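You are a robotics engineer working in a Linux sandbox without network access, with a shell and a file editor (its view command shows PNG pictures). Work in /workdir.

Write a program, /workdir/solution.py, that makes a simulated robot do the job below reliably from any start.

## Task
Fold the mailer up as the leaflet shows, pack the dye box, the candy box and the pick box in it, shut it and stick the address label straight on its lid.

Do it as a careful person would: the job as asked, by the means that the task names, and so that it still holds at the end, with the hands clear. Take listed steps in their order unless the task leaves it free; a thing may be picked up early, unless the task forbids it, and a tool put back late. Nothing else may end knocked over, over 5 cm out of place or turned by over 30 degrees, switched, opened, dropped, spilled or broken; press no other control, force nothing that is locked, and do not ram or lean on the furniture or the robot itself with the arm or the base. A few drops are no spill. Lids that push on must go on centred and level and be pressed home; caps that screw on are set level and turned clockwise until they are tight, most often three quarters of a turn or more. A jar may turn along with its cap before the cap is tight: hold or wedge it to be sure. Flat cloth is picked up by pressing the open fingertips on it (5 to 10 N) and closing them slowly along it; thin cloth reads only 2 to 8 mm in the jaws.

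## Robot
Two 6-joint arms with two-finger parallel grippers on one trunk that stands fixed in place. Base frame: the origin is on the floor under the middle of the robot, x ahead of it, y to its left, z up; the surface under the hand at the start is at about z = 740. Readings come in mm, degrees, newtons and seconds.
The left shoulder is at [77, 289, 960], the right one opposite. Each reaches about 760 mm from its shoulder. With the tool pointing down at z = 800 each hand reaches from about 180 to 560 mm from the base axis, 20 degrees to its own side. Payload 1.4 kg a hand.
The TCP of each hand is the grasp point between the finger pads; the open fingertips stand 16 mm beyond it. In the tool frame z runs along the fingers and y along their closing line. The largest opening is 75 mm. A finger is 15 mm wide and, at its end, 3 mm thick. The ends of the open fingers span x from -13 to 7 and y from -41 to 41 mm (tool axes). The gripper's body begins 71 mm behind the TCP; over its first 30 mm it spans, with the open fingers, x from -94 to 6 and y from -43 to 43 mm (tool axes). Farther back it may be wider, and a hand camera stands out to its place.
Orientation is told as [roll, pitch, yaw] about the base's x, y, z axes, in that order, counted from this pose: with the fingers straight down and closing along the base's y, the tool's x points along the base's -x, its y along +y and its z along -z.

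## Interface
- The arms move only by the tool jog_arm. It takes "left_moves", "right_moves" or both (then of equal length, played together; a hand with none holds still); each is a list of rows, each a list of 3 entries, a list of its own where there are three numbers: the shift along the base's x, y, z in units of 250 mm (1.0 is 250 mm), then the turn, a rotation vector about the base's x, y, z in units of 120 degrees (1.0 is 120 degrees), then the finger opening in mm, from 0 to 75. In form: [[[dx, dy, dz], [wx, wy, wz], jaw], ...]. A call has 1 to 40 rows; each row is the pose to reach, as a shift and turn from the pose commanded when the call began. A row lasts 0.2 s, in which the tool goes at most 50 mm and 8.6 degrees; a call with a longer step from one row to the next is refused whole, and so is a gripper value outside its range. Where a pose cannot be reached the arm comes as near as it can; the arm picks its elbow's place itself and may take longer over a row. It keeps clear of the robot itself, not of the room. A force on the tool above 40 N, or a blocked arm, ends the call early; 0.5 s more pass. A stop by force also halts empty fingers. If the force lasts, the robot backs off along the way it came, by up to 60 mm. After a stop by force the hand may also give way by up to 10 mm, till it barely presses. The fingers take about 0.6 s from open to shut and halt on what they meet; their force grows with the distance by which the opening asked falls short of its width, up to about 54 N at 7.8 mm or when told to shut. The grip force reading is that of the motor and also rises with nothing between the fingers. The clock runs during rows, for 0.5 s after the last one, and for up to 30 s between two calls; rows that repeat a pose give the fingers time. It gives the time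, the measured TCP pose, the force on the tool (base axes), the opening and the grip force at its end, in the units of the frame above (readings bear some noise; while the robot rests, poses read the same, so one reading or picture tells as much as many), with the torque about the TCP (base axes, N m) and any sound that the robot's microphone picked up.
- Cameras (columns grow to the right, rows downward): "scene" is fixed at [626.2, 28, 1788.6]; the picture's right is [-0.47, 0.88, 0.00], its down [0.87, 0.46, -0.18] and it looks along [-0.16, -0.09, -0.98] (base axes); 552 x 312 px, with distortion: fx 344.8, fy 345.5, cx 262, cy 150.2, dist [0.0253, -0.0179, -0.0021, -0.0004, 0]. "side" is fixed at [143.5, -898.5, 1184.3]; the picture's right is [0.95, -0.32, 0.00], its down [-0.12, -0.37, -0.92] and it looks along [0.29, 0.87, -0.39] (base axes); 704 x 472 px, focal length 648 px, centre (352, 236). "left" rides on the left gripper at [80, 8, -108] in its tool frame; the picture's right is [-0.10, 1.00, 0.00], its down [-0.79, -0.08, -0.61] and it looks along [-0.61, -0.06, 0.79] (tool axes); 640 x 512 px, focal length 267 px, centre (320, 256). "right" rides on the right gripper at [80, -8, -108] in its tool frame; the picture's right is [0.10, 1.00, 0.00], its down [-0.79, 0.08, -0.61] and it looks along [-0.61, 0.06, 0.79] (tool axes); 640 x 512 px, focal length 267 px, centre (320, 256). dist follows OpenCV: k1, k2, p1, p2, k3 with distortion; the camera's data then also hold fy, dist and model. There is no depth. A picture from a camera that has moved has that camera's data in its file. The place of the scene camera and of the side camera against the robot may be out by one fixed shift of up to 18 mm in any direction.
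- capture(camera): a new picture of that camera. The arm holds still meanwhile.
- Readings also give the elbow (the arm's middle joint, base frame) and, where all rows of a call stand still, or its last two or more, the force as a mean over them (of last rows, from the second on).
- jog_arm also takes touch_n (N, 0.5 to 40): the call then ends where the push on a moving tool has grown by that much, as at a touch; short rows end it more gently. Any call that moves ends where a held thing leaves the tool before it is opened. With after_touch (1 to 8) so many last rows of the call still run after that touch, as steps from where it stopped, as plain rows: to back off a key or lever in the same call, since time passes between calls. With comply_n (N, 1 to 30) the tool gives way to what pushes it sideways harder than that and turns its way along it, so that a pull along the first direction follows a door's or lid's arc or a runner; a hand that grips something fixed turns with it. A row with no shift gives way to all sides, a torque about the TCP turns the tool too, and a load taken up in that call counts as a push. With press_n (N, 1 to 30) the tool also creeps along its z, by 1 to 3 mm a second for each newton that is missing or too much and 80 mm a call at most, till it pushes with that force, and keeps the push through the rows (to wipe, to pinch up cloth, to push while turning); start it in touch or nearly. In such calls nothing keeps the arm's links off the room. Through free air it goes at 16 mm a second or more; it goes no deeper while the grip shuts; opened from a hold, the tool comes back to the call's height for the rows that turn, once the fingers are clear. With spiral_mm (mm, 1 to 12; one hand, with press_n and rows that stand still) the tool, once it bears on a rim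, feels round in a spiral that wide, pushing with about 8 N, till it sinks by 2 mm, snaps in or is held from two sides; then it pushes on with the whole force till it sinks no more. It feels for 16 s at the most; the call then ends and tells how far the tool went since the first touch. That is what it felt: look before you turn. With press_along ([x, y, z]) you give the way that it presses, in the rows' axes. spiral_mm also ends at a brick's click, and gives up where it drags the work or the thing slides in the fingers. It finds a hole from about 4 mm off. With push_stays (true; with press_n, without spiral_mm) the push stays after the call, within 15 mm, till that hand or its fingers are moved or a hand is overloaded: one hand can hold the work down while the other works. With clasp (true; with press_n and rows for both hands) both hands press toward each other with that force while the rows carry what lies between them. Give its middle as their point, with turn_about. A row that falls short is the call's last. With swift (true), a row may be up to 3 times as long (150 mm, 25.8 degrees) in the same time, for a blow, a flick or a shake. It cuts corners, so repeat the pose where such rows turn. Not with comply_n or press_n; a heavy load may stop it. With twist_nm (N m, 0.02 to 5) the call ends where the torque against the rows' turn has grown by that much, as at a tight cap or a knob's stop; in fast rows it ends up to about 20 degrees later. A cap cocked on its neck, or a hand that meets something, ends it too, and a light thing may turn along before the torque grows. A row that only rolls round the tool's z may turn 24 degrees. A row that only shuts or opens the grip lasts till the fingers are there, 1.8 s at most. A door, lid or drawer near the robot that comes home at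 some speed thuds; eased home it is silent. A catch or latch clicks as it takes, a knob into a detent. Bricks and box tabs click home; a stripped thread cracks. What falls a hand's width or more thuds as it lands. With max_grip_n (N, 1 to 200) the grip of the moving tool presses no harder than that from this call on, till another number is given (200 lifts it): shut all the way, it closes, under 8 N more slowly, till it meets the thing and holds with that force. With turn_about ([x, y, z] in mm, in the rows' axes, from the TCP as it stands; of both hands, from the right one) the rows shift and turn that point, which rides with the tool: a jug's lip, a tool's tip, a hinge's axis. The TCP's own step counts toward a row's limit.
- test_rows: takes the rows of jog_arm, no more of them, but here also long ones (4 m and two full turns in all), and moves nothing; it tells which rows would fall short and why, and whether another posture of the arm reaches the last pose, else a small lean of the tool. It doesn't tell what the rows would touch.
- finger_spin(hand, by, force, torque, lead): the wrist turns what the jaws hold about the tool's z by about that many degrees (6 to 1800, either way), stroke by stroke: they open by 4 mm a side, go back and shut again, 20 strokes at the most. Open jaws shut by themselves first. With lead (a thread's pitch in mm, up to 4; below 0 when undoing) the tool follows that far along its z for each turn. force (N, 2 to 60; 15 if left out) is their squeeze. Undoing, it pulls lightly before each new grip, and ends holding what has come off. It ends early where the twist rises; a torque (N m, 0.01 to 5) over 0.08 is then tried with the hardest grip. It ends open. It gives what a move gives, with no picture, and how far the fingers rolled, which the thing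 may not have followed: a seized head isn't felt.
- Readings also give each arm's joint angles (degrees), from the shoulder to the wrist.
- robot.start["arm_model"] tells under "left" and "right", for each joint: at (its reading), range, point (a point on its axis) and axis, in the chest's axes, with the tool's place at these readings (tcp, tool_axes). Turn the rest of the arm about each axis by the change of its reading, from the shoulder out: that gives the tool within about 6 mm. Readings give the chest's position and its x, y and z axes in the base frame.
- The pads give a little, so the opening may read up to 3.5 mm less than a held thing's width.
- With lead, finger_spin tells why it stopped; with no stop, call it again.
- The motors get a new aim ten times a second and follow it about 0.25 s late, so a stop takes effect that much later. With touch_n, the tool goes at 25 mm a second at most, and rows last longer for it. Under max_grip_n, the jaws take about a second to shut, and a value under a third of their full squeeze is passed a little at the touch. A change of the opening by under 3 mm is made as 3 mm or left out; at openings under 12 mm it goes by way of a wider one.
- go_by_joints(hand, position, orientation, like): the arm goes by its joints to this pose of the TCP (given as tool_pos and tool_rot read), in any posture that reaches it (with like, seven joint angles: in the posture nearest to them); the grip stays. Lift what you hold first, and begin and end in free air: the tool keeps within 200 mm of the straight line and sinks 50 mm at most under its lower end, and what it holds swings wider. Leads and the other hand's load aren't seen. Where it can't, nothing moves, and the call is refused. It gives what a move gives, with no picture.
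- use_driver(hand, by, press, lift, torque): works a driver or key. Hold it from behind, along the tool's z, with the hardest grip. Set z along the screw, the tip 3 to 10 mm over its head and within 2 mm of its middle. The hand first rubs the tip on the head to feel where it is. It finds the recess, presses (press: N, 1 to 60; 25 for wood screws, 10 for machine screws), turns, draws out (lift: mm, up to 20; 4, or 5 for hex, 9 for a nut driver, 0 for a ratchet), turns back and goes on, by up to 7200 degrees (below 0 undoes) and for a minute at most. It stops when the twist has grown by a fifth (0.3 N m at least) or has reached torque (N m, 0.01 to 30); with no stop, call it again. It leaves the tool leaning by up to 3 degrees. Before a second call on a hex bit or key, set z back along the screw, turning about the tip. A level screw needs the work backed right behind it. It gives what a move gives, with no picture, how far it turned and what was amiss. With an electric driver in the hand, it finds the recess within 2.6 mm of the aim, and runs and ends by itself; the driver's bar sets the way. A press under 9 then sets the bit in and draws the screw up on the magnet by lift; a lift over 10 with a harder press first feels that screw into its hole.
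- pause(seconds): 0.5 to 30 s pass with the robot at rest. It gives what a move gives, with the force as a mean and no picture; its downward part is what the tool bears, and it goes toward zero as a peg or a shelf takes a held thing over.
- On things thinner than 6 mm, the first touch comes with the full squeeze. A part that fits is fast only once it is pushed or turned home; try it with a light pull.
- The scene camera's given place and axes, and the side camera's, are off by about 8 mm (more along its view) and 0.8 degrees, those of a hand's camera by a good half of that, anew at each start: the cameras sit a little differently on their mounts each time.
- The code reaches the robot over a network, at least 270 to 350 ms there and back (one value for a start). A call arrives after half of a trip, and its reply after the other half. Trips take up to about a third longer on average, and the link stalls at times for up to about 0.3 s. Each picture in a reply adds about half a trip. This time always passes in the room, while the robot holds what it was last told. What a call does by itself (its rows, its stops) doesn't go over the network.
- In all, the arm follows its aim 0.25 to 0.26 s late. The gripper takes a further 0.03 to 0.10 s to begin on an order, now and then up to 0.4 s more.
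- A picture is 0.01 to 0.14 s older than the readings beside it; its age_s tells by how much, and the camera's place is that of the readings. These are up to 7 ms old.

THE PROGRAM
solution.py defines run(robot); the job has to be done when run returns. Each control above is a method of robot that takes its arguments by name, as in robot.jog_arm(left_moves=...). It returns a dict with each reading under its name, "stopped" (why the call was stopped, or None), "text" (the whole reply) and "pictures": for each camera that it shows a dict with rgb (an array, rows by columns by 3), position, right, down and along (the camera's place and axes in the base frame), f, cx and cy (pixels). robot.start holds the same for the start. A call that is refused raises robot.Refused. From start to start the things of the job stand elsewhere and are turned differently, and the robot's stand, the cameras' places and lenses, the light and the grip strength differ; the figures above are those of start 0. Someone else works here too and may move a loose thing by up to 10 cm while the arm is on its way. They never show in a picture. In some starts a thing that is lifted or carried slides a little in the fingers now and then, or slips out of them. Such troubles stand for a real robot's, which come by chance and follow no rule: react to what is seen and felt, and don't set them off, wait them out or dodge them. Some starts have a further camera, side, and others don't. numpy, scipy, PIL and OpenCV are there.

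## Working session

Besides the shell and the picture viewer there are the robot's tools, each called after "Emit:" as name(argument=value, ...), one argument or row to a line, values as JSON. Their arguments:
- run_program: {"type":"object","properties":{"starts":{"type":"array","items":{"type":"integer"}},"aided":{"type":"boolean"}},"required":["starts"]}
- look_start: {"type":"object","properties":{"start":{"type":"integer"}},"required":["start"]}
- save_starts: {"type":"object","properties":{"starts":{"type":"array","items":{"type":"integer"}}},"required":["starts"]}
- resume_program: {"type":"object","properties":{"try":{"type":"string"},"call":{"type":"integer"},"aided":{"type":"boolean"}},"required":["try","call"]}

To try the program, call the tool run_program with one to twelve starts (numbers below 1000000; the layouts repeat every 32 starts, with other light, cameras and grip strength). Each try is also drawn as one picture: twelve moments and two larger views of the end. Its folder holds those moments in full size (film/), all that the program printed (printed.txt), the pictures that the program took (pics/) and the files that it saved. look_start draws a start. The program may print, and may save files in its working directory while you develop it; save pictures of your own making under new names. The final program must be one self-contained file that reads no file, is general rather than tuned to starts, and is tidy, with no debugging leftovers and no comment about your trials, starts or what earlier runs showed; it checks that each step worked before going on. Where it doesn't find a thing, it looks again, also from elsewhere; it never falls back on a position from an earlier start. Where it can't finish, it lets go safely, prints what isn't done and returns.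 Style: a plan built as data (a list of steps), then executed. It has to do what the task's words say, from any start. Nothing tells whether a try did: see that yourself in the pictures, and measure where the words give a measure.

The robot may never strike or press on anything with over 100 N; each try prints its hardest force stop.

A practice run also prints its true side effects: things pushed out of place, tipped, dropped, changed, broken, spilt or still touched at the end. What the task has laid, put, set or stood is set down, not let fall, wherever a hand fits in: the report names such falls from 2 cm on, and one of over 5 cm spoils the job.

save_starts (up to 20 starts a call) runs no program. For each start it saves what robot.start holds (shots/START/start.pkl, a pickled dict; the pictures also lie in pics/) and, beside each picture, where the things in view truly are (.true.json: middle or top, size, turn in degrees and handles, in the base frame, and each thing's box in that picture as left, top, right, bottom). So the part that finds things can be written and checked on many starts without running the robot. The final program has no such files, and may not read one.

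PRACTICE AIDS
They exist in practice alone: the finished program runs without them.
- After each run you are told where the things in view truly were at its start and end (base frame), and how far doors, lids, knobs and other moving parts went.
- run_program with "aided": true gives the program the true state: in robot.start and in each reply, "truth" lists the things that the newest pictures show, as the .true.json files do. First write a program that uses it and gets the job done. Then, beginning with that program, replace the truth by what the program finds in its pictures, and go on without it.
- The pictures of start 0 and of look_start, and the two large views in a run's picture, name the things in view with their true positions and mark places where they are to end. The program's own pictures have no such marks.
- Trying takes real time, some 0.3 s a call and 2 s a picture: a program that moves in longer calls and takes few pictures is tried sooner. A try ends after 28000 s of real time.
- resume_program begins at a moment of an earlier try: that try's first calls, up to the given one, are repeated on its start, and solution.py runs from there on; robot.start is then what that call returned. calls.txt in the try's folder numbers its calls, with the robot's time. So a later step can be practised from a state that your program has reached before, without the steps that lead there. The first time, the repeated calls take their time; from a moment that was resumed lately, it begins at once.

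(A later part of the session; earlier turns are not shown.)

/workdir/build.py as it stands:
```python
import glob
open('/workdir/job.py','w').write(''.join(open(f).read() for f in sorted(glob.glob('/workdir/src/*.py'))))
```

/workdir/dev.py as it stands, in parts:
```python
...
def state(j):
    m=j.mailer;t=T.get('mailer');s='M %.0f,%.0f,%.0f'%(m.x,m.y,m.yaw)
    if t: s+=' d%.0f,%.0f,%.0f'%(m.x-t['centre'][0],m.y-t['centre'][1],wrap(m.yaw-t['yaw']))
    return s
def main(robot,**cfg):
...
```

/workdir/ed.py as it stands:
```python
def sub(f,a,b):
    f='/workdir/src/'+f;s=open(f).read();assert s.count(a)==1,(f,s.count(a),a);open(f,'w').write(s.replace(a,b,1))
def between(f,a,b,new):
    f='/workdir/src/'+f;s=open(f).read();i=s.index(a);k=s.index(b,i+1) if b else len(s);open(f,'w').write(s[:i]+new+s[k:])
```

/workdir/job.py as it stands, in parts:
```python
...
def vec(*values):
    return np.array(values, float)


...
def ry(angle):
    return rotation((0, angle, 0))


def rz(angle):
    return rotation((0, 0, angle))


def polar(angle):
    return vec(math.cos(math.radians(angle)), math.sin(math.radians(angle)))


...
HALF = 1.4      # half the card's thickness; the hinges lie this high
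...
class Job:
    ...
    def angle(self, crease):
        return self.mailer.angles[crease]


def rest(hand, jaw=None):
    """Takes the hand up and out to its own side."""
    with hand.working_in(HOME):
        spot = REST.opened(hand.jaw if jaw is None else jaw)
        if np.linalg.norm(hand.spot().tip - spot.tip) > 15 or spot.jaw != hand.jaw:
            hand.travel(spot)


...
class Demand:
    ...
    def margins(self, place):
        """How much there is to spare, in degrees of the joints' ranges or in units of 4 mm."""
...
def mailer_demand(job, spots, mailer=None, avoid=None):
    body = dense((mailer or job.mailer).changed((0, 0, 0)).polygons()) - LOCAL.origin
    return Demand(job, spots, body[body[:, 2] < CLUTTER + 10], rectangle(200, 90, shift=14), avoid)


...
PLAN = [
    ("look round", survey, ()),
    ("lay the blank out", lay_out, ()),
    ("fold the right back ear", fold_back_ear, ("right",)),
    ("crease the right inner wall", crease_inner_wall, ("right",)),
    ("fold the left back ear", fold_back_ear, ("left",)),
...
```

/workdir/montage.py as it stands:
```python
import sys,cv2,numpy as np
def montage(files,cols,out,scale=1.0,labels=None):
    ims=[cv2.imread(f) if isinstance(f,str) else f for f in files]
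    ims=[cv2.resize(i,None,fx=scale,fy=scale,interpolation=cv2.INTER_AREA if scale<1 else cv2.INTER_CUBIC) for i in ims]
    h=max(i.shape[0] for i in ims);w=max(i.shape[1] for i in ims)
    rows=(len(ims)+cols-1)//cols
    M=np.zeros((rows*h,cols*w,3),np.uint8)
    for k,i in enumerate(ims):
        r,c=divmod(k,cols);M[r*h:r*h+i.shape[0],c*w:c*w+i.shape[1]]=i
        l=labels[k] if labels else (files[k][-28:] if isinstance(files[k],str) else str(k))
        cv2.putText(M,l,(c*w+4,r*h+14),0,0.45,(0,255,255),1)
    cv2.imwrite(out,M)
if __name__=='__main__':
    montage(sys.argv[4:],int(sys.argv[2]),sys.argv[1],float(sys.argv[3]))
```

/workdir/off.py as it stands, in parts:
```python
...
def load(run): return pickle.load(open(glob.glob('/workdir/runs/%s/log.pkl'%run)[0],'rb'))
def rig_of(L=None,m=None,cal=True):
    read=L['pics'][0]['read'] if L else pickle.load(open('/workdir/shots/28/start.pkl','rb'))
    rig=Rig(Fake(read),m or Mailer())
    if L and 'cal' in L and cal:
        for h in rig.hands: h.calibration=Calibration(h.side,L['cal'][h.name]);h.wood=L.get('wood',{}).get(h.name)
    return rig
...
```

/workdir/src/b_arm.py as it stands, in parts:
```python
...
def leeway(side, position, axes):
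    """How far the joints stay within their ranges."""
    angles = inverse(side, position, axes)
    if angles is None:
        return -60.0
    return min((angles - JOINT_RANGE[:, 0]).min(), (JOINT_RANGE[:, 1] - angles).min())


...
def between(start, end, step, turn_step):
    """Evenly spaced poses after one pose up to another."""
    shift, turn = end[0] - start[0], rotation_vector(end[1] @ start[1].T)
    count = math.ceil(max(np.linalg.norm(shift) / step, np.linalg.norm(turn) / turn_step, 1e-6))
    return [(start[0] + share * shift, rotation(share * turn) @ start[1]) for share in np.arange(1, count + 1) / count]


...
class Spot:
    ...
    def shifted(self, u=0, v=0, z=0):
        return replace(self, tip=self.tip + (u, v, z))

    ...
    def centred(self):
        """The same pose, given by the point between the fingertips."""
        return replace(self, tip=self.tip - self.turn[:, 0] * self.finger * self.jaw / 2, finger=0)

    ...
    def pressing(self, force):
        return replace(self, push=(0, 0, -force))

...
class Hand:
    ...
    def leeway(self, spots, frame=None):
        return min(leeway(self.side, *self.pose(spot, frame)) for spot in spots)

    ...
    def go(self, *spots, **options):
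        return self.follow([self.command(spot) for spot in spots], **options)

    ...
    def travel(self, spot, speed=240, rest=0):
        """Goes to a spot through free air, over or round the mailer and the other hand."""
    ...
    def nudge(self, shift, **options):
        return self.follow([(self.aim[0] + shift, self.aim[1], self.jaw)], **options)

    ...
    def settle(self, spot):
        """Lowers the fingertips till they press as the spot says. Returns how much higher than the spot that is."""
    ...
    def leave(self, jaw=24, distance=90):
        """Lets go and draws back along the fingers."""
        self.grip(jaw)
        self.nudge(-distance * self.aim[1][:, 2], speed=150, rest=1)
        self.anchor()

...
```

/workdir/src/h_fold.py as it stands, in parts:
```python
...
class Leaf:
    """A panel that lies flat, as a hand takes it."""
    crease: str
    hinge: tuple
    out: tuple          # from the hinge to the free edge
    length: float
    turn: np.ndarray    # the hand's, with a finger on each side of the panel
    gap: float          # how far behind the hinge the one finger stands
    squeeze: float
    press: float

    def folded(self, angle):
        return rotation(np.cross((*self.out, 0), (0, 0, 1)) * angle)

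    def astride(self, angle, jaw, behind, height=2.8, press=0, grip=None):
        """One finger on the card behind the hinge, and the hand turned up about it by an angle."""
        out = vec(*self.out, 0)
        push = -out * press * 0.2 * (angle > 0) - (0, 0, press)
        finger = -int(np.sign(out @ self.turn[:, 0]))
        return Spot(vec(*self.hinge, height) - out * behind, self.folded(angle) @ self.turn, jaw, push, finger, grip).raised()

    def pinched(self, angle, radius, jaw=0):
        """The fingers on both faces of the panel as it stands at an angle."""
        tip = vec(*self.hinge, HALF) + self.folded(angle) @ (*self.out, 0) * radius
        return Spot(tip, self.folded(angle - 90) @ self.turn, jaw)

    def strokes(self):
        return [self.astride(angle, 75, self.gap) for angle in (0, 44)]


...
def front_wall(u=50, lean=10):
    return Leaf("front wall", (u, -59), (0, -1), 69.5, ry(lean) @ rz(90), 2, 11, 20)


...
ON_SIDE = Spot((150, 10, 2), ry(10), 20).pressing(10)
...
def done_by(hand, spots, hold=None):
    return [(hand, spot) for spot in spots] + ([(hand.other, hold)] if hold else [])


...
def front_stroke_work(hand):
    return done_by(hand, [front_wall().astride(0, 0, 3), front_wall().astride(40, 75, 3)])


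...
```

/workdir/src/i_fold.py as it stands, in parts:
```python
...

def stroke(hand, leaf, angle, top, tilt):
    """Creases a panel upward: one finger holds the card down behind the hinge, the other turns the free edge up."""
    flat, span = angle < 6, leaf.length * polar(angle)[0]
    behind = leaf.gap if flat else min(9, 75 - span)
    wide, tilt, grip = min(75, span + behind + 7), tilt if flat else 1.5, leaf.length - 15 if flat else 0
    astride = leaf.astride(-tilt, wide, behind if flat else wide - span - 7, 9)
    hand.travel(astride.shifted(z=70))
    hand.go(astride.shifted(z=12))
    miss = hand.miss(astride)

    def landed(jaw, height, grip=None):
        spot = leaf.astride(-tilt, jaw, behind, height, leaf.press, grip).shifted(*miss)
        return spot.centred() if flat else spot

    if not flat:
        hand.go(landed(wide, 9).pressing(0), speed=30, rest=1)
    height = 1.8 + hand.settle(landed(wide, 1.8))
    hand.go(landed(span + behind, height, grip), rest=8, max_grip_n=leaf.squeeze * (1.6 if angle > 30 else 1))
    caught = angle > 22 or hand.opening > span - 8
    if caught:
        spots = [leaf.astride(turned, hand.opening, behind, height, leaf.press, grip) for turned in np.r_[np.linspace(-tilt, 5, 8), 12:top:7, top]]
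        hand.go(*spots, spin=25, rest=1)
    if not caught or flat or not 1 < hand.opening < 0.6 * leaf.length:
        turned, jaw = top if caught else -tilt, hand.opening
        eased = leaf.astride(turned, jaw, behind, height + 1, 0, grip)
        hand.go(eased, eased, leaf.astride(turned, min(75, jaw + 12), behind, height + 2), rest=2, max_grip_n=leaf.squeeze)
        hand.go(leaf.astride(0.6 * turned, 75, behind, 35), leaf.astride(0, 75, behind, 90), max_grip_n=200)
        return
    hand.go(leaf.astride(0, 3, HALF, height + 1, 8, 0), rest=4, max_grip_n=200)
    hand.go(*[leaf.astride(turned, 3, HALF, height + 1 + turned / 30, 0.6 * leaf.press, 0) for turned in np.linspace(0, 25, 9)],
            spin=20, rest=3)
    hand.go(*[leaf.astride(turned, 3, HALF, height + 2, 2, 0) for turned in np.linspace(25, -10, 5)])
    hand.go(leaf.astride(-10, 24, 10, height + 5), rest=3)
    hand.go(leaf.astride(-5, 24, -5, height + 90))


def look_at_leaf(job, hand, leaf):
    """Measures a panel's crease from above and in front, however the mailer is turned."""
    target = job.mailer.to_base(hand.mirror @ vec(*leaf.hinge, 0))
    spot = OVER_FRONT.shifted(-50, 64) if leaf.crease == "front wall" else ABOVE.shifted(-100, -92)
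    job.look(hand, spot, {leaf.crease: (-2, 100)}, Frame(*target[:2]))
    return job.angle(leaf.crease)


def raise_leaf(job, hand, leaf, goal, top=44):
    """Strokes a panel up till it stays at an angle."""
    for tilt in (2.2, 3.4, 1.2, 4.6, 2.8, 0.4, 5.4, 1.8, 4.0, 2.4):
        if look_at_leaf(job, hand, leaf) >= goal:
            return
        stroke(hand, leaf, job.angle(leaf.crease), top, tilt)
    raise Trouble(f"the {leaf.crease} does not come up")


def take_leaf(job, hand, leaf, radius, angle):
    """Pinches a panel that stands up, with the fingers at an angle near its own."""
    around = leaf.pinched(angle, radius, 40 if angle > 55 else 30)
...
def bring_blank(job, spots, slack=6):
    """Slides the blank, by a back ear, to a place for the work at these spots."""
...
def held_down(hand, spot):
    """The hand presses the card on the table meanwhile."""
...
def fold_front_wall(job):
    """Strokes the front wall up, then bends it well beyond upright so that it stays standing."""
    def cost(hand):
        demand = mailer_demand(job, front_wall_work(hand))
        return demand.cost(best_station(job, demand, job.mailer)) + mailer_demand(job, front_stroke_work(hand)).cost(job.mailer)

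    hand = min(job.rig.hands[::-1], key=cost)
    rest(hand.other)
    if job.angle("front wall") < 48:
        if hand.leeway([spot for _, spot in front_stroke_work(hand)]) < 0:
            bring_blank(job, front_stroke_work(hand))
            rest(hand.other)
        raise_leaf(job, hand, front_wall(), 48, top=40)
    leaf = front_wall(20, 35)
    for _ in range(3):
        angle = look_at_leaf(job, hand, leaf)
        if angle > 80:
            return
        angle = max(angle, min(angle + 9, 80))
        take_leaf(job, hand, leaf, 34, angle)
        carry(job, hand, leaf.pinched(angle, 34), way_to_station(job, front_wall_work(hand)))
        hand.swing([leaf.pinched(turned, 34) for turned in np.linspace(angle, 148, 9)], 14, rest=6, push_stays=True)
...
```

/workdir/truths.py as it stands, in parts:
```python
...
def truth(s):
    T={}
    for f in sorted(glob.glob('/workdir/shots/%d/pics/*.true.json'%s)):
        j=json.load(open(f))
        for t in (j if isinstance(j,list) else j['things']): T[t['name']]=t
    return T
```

View /workdir/v/a.png

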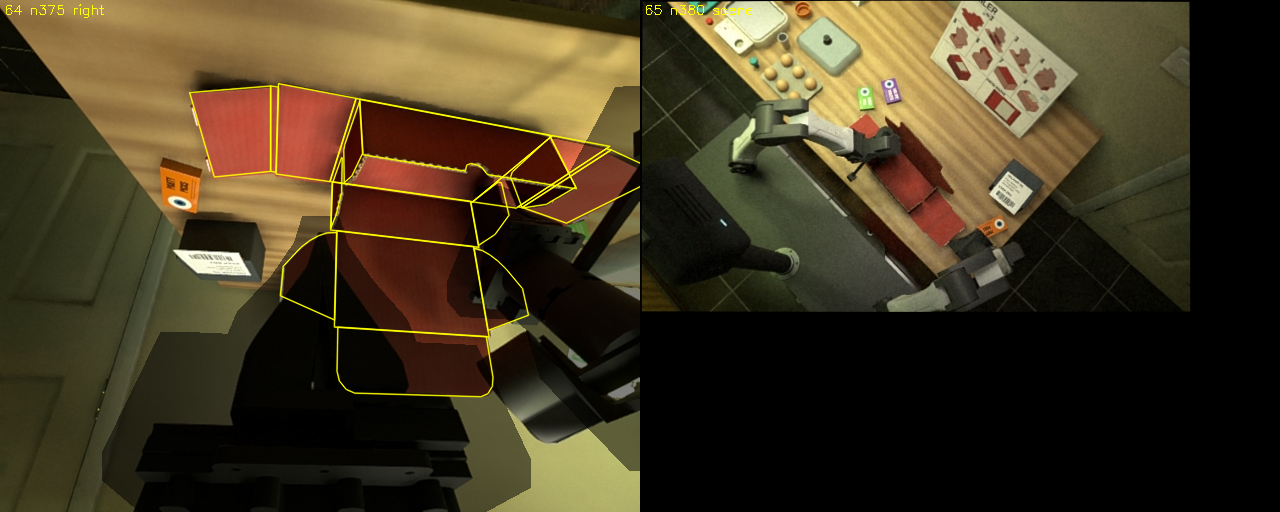

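```bash
cd /workdir && for f in $(grep -l "^ *edge" runs/*/printed.txt); do echo == $f; grep -E "^ *(hold|edge|top|free)" $f | cut -c1-170 | head -8; done | head -120
```

```text
== runs/018_start28/printed.txt
edge t=16 r p[ 393 -294  756] e[ -2 -12   1] F[-3 -6  0] | M[398 -49 741] y-91.0 t0 
== runs/019_start28/printed.txt
edge t=16 r p[ 393 -294  756] e[ -2 -12   1] F[-3 -6  0] | M[398 -49 741] y-91.0 t0 
== runs/020_start28/printed.txt
edge t=16 r p[ 393 -294  756] e[ -2 -12   1] F[-2 -6  1] | M[398 -49 741] y-91.0 t0 
== runs/021_start28/printed.txt
edge t=16 r p[ 394 -298  756] e[ -1 -12   0] F[ 1 -6  0] | M[398 -53 741] y-91.0 t0 
== runs/024_start28/printed.txt
hold t=41 tip [162  31  -2] F [-1  1 18] j70.2 M[379 -31 742] y-92.0 t0 
 edge t=47 tip [  82 -128    1] F [-5 -1  1] j0.0 M[381 -32 742] y-91.0 t0 
 top t=53 tip [ 77 -94  59] F [-2 -1  0] j0.0 M[381 -32 742] y-91.0 t0 
 free t=55 M[381 -32 742] y-91.0 t0 
 edge t=85 tip [250  -2  -3] F [-4 -5  2] j0.0 M[381 -32 742] y-91.0 t0 
 top t=91 tip [216  -2  54] F [ 0  0 -1] j0.0 M[381 -32 742] y-91.0 t0 RIW=-1 RWT=6
 free t=92 M[381 -32 742] y-91.0 t0 RIW=-1 RWT=6
== runs/026_start28/printed.txt
hold t=42 tip [122  37  -2] F [ 1  3 16] j70.2 M[373 -30 741] y-92.0 t0 
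 edge t=51 tip [  92 -133  -18] F [-2  0 -5] j0.0 M[374 -31 741] y-91.0 t0 
 top t=57 tip [ 87 -89  39] F [-1  0 -2] j0.0 M[375 -32 741] y-91.0 t0 FW=1
 free t=58 M[375 -32 741] y-91.0 t0 FW=1
 edge t=91 tip [249   0   0] F [ 2 -5 -3] j0.0 M[375 -32 741] y-91.0 t0 RWT=1
 top t=96 tip [213  -1  55] F [ 0 -1 -3] j0.0 M[375 -32 741] y-91.0 t0 RWT=6
 free t=98 M[375 -32 741] y-91.0 t0 RWT=6
== runs/029_start28/printed.txt
hold t=8 tip [120  35  -2] F [-1  1 18] j69.9 M[398 -48 741] y-91.0 t0 
 edge t=17 tip [  92 -129    1] F [-6  0  7] j0.0 M[398 -48 741] y-91.0 t0 
 top t=22 tip [ 90 -92  61] F [-1  1  0] j0.0 M[398 -48 741] y-91.0 t0 FW=1
 free t=24 M[398 -48 741] y-91.0 t0 FW=1
 edge t=55 tip [250  -2  -2] F [-4 -8  2] j0.0 M[398 -48 741] y-91.0 t0 
 top t=61 tip [223  -2  56] F [ 0 -3  0] j0.0 M[398 -48 741] y-91.0 t0 RIW=16 RWT=37
 free t=62 M[398 -48 742] y-91.0 t0 RIW=1 RWT=13
== runs/033_start28/printed.txt
 edge t=18 tip [  52 -124   58] F [-2 -3  0] j0.0 M[398 -48 741] y-91.0 t0 
 top t=19 tip [  52 -124   58] F [-2 -2  1] j0.0 M[398 -48 741] y-91.0 t0 
 free t=20 M[398 -48 741] y-91.0 t0 
hold t=32 tip [120  35  -2] F [ 3  0 17] j70.2 M[398 -48 741] y-91.0 t0 
 edge t=63 tip [234  -3   2] F [ 1 -1 -3] j0.0 M[398 -48 741] y-91.0 t0 
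 top t=69 tip [183  -2  65] F [ 3 -1 -1] j0.0 M[398 -48 741] y-91.0 t0 
 free t=71 M[398 -48 741] y-91.0 t0 
== runs/034_start28/printed.txt
 edge t=67 tip [  30 -112    6] F [-2 -1  2] j0.0 M[393 -12 741] y-92.0 t0 
 top t=72 tip [ 30 -81  58] F [ 2  3 -2] j0.0 M[393 -12 741] y-92.0 t0 
 free t=74 M[393 -12 741] y-92.0 t0 
hold t=85 tip [120  36  -2] F [-1  2 18] j69.9 M[393 -12 741] y-92.0 t0 
 edge t=117 tip [231   0   3] F [-2 -1  1] j0.0 M[393 -12 741] y-92.0 t0 
 top t=123 tip [182  -1  64] F [ 0 -1  0] j0.0 M[393 -12 741] y-92.0 t0 
 free t=125 M[393 -12 741] y-92.0 t0 
== runs/036_start28/printed.txt
 edge t=74 tip [  34 -130    2] F [-8 -1  3] j0.0 M[392  -4 741] y-92.0 t0 
 top t=79 tip [ 31 -80  54] F [ 2  2 -2] j0.0 M[395  -6 741] y-91.0 t0 
 free t=80 M[395  -6 741] y-91.0 t0 
hold t=90 tip [120  36  -1] F [ 1  0 10] j69.9 M[395  -6 741] y-91.0 t0 
 edge t=124 tip [248  -1  -3] F [-4 -6  2] j0.0 M[395  -6 741] y-91.0 t0 
 top t=130 tip [187  -2  59] F [-1 -2  2] j0.0 M[395  -5 741] y-91.0 t0 RIW=66 RWT=19
 free t=132 M[395  -5 741] y-91.0 t0 RIW=31 RWT=6
== runs/039_start28/printed.txt
hold t=64 tip [ 63 -11  -1] F [-2  2 16] j70.2 M[392  -4 741] y-92.0 t0 
 edge t=73 tip [151 -90  -1] F [-2 -7  2] j0.0 M[391  -4 741] y-93.0 t0 
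 top t=78 tip [ 97 -88  42] F [-4 -2  2] j0.0 M[390  -3 741] y-93.0 t0 RFE=14
 free t=80 M[390  -3 741] y-93.0 t0 RFE=14
== runs/040_start28/printed.txt
hold t=64 tip [ 63 -12  -1] F [-1  2 19] j70.2 M[392  -4 741] y-92.0 t0 
 edge t=72 tip [152 -90  -1] F [-2 -7  2] j0.0 M[392  -4 741] y-92.0 t0 
 top t=76 tip [135 -90  40] F [ 0 -5  0] j0.0 M[391  -4 741] y-93.0 t0 RFE=46
 free t=78 M[391  -4 741] y-93.0 t0 RFE=18
== runs/041_start28/printed.txt
edge tips [-22.7  13.8  23.8] [52.1 20.8 25.2] lean [-1. -0.] P [-0.  2. -1.] j75.1 g0 M[392  -4 741] y-92.0 t0 
== runs/042_start28/printed.txt
edge tips [  82.9 -135.9    0.6] [ 84.3 -60.9   3.8] lean [-0.  2.] P [-1.  7. -9.] j75.1 g1 M[393  -5 742] y-92.0 t0 
== runs/051_start28/printed.txt
 edge t=76 tip [154  87  -1] F [-3 -7  3] j0.0 M[392  -4 741] y-92.0 t0 
 top t=80 tip [122  89  37] F [-1 -2 -2] j0.0 M[392  -4 741] y-92.0 t0 RBE=10
 free t=82 M[392  -4 741] y-92.0 t0 RBE=10
 edge t=113 tip [153  87   0] F [-5  9  1] j0.0 M[392  -3 741] y-92.0 t0 RBE=8
 top t=117 tip [122  89  38] F [ 1  0 -3] j0.0 M[392  -3 741] y-92.0 t0 LBE=4 RBE=8
 free t=118 M[392  -3 741] y-92.0 t0 LBE=4 RBE=8
```

```bash
cd /workdir && cat > t.py <<'E'
from off import *
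for run in ('112_start28','112_start7','112_start18','112_start25'):
    L=load(run);line='';rig=rig_of(L)
    for k,m in enumerate(L['moves']):
        w=[x for x in m['where'] if x.startswith('stroke')]
        if not w: continue
        ln=int(w[0].split(':')[1]);r=m['read']
        h='left' if r['left_tool_pos'][2]<r['right_tool_pos'][2] else 'right'
        F=vec(*r[h+'_contact_force'])
        if ln==1421: print(line);line='%s %d %s %s:'%(run[-2:],m['n'],h[0],'FW' if any('front_wall' in x for x in m['where']) else 'IW' if any('inner' in x for x in m['where']) else 'ear')
        if ln==1430: line+=' %.0f'%F[2]
        if ln in(1431,1435): line+=' | %.0f j%.1f%s'%(np.linalg.norm(F),r[h+'_opening'],' STOP' if r['stopped'] else '')
    print(line)
E
python3 t.py
```

```text
28 86 l ear: 19 22 23 | 25 j64.1 | 16 j50.5
28 98 l ear: 16 22 25 25 | 29 j60.9 | 19 j49.3
28 112 l ear: 17 21 25 26 | 23 j32.5 | 16 j2.3
28 143 r ear: 19 24 25 | 26 j67.0 | 17 j49.0
28 155 r ear: 15 22 26 | 27 j60.3 | 17 j41.2
28 168 r ear: 17 22 24 | 23 j35.4 | 13 j2.6
28 202 r IW: 13 19 | 17 j66.4 | 14 j65.0
28 233 l IW: 12 20 23 | 23 j68.4 | 16 j66.4
28 248 r FW: 13 23 22 | 8 j66.4 STOP
28 267 r FW: 12 22 24 | 26 j71.6 | 14 j54.5
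28 279 r FW: 17 23 | 26 j70.2 | 8 j66.7 STOP

t7 98 r ear: 16 23 | 25 j58.6 | 16 j53.7
t7 109 r ear: 15 25 | 26 j58.3 | 16 j47.0
t7 121 r ear: 19 28 28 | 30 j48.6 | 10 j2.4
t7 167 r IW: 18 24 | 24 j67.8 | 21 j65.9
t7 181 l ear: 17 21 24 | 25 j63.5 | 14 j50.5
t7 193 l ear: 16 23 25 28 | 28 j62.1 | 15 j47.8
t7 207 l ear: 18 24 26 27 | 24 j29.4 | 13 j3.0
t7 240 l IW: 13 19 22 | 23 j72.9 | 8 j52.4
t7 254 l FW: 16 20 23 26 | 24 j71.8 | 19 j65.9
t7 267 l FW: 14 19 22 22 | 23 j71.6 | 17 j63.2
t7 281 l FW: 15 19 23 24 | 6 j71.8 STOP

18 78 r ear: 19 22 23 | 24 j58.4 | 18 j50.8
18 90 r ear: 19 24 24 | 25 j57.1 | 19 j46.2
18 103 r ear: 18 22 23 | 22 j21.6 | 20 j2.8
18 149 r IW: 14 20 | 20 j72.1 | 15 j61.5
18 163 l ear: 17 18 22 26 | 27 j63.1 | 15 j50.1
18 176 l ear: 16 21 26 26 | 27 j55.2 | 18 j44.2
18 190 l ear: 14 19 25 26 | 22 j30.5 | 14 j2.2
18 224 l IW: 11 17 21 | 21 j68.7 | 15 j64.5
18 239 r FW: 9 20 25 | 27 j67.2 | 18 j66.4
18 251 r FW: 16 24 | 21 j68.6 | 6 j64.1 STOP
18 271 r FW: 11 20 26 | 27 j65.0 | 15 j56.4
18 284 r FW: 11 20 23 | 21 j44.7 | 9 j2.7

25 71 r ear: 18 22 23 | 25 j64.3 | 13 j38.3
25 83 r ear: 16 24 26 | 27 j53.8 | 18 j42.5
25 96 r ear: 16 22 24 | 21 j25.9 | 16 j2.5
25 129 r IW: 14 17 | 19 j62.6 | 17 j61.6
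25 143 l ear: 20 24 26 | 25 j63.4 | 16 j50.4
25 155 l ear: 16 22 26 27 | 29 j52.6 | 13 j12.6
25 188 l IW: 15 21 25 | 25 j70.0 | 15 j64.1
25 203 r FW: 13 22 | 22 j69.5 | 12 j53.8
25 214 r FW: 15 25 | 23 j72.9 | 14 j65.7
25 226 r FW: 12 22 26 | 23 j71.6 | 13 j61.7
25 239 r FW: 14 20 24 | 7 j65.9 STOP
25 259 r FW: 17 26 26 26 | 26 j38.2 | 15 j4.0
```

```bash
cd /workdir && python3 - <<'E'
from ed import *
sub('h_fold.py','''    squeeze: float
    press: float
''','''    squeeze: float
    press: float
    shove: float = 3.6  # the arm's push toward the hinge
''')
sub('h_fold.py','''        push = -out * press * 0.2 * (angle > 0) - (0, 0, press)
''','''        push = -out * self.shove * press / self.press * (angle > 0) - (0, 0, press)
''')
sub('h_fold.py','ry(lean) @ rz(90), 2, 11, 20)','ry(lean) @ rz(90), 2, 11, 14, 9)')
sub('h_fold.py','''    return done_by(hand, [front_wall().astride(0, 0, 3), front_wall().astride(40, 75, 3)])''','''    return done_by(hand, [front_wall().astride(0, 0, 3), front_wall().astride(40, 75, 3)], ON_SIDE)''')
between('i_fold.py','def stroke','def look_at_leaf','''def stroke(hand, leaf, angle, top, tilt):
    """Creases a panel upward: one finger holds the card down behind the hinge, the other turns the free edge up."""
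    flat, span = angle < 6, leaf.length * polar(angle)[0]
    behind = leaf.gap if flat else min(9, 75 - span)
    wide, tilt, grip = min(75, span + behind + 7), tilt if flat else 1.5, leaf.length - 15 if flat else 0
    astride = leaf.astride(-tilt, wide, behind if flat else wide - span - 7, 9)
    hand.travel(astride.shifted(z=70))
    hand.go(astride.shifted(z=12))
    miss = hand.miss(astride)

    def landed(jaw, height, grip=None):
        spot = leaf.astride(-tilt, jaw, behind, height, leaf.press, grip).shifted(*miss)
        return spot.centred() if flat else spot

    if not flat:
        hand.go(landed(wide, 9).pressing(0), speed=30, rest=1)
    height = 1.8 + hand.settle(landed(wide, 1.8))
    closed = landed(span + behind, height, grip)
    if leaf.shove > 5:
        closed.push = closed.push - leaf.shove * vec(*leaf.out, 0)
    hand.go(closed, rest=8, max_grip_n=leaf.squeeze * (1.6 if angle > 30 or angle > 18 and leaf.shove > 5 else 1))
    caught = angle > 22 or hand.opening > span - 8
    if caught:
        spots = [leaf.astride(turned, hand.opening, behind, height, leaf.press, grip) for turned in np.r_[np.linspace(-tilt, 5, 8), 12:top:7, top]]
        hand.go(*[replace(spot, push=spots[-1].push) for spot in spots] if leaf.shove > 5 else spots, spin=25, rest=1)
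    if not caught or flat or not 1 < hand.opening < 0.6 * leaf.length:
        turned, jaw = top if caught else -tilt, hand.opening
        eased = leaf.astride(turned, jaw, behind, height + 1, 0, grip)
        hand.go(eased, eased, leaf.astride(turned, min(75, jaw + 12), behind, height + 2), rest=2, max_grip_n=leaf.squeeze)
        hand.go(leaf.astride(0.6 * turned, 75, behind, 35), leaf.astride(0, 75, behind, 90), max_grip_n=200)
        return
    hand.go(leaf.astride(0, 3, HALF, height + 1, 8, 0), rest=4, max_grip_n=200)
    hand.go(*[leaf.astride(turned, 3, HALF, height + 1 + turned / 30, 0.6 * leaf.press, 0) for turned in np.linspace(0, 25, 9)],
            spin=20, rest=3)
    hand.go(*[leaf.astride(turned, 3, HALF, height + 2, 2, 0) for turned in np.linspace(25, -10, 5)])
    hand.go(leaf.astride(-10, 24, 10, height + 5), rest=3)
    hand.go(leaf.astride(-5, 24, -5, height + 90))


''')
sub('i_fold.py','''        stroke(hand, leaf, job.angle(leaf.crease), top, tilt)
''','''        try:
            stroke(hand, leaf, job.angle(leaf.crease), top, tilt)
        except Trouble as trouble:
            print(f"While stroking the {leaf.crease}: {trouble}")
            hand.leave(75, 80)
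''')
sub('i_fold.py','''        raise_leaf(job, hand, front_wall(), 48, top=40)
''','''        look_at_leaf(job, hand, front_wall())
        rest(hand)
        with held_down(hand.other, ON_SIDE):
            raise_leaf(job, hand, front_wall(), 48, top=40)
''')
sub('i_fold.py','''            bring_blank(job, front_stroke_work(hand))
            rest(hand.other)''','''            bring_blank(job, front_stroke_work(hand))
            rest(hand.other)''')
sub('i_fold.py','''        if hand.leeway([spot for _, spot in front_stroke_work(hand)]) < 0:''','''        if min(each.leeway([spot]) for each, spot in front_stroke_work(hand)) < 0:''')
sub('b_arm.py','''        self.grip(jaw)
        self.nudge(-distance''','''        self.grip(jaw, max_grip_n=200)
        self.nudge(-distance''')
E
cat > exp.py <<'E'
import dev,job
from dev import *
def fw(j):
    hand=j.rig.right if j.mailer.y<0 or 1 else j.rig.left
    c={h:mailer_demand(j,front_stroke_work(h)).margins(j.mailer)[0] for h in j.rig.hands};hand=max(c,key=c.get);print('margin',hand.name,c[hand])
    _s=job.stroke
    def stroke(hand,leaf,angle,top,tilt):
        n=len(MOVES)
        try: _s(hand,leaf,angle,top,tilt)
        finally: print(' a%.0f t%.1f'%(angle,tilt),' '.join('%.0f/j%.0f'%(np.linalg.norm(m['read'][hand.name+'_contact_force']),m['read'][hand.name+'_opening']) for m in MOVES[n+3:n+10]),state(j))
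    job.stroke=stroke
    with held_down(hand.other,ON_SIDE): raise_leaf(j,hand,front_wall(),48,top=40)
    print(j.angle('front wall'))
def run(robot):
    PLAN[1:]=[('fw',fw,())];dev.main(robot,override=True,attempts=1)
E
cat > solution.py <<'E'
import sys
sys.path.insert(0,'/workdir')
from exp import run
E
python3 build.py; python3 - <<'E'
import sys;sys.path.insert(0,'/workdir')
import truths
for s in range(32):
    t=truths.truth(s)['mailer'];print(s,t['centre'][:2],t['yaw'],end=' | ')
E
```

```text
0 [522.0, -44.0] 79.0 | 1 [521.0, -17.0] 122.0 | 2 [328.0, -88.0] -100.0 | 3 [424.0, -26.0] -99.0 | 4 [340.0, -74.0] -57.0 | 5 [392.0, -123.0] -113.0 | 6 [320.0, -88.0] -102.0 | 7 [313.0, -97.0] -90.0 | 8 [321.0, -42.0] -112.0 | 9 [363.0, -172.0] -86.0 | 10 [358.0, -62.0] -99.0 | 11 [370.0, -152.0] -73.0 | 12 [309.0, -67.0] -104.0 | 13 [318.0, -29.0] -107.0 | 14 [476.0, -186.0] 14.0 | 15 [478.0, -156.0] -108.0 | 16 [433.0, -197.0] -97.0 | 17 [417.0, -70.0] -64.0 | 18 [354.0, -52.0] -74.0 | 19 [275.0, -99.0] -71.0 | 20 [370.0, -91.0] -109.0 | 21 [451.0, -50.0] -105.0 | 22 [423.0, -106.0] -106.0 | 23 [373.0, -153.0] -113.0 | 24 [379.0, -37.0] -121.0 | 25 [381.0, -57.0] -88.0 | 26 [371.0, -60.0] -111.0 | 27 [320.0, -134.0] -99.0 | 28 [398.0, -48.0] -91.0 | 29 [331.0, -44.0] -89.0 | 30 [432.0, 31.0] -89.0 | 31 [339.0, -15.0] -75.0 | 
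```

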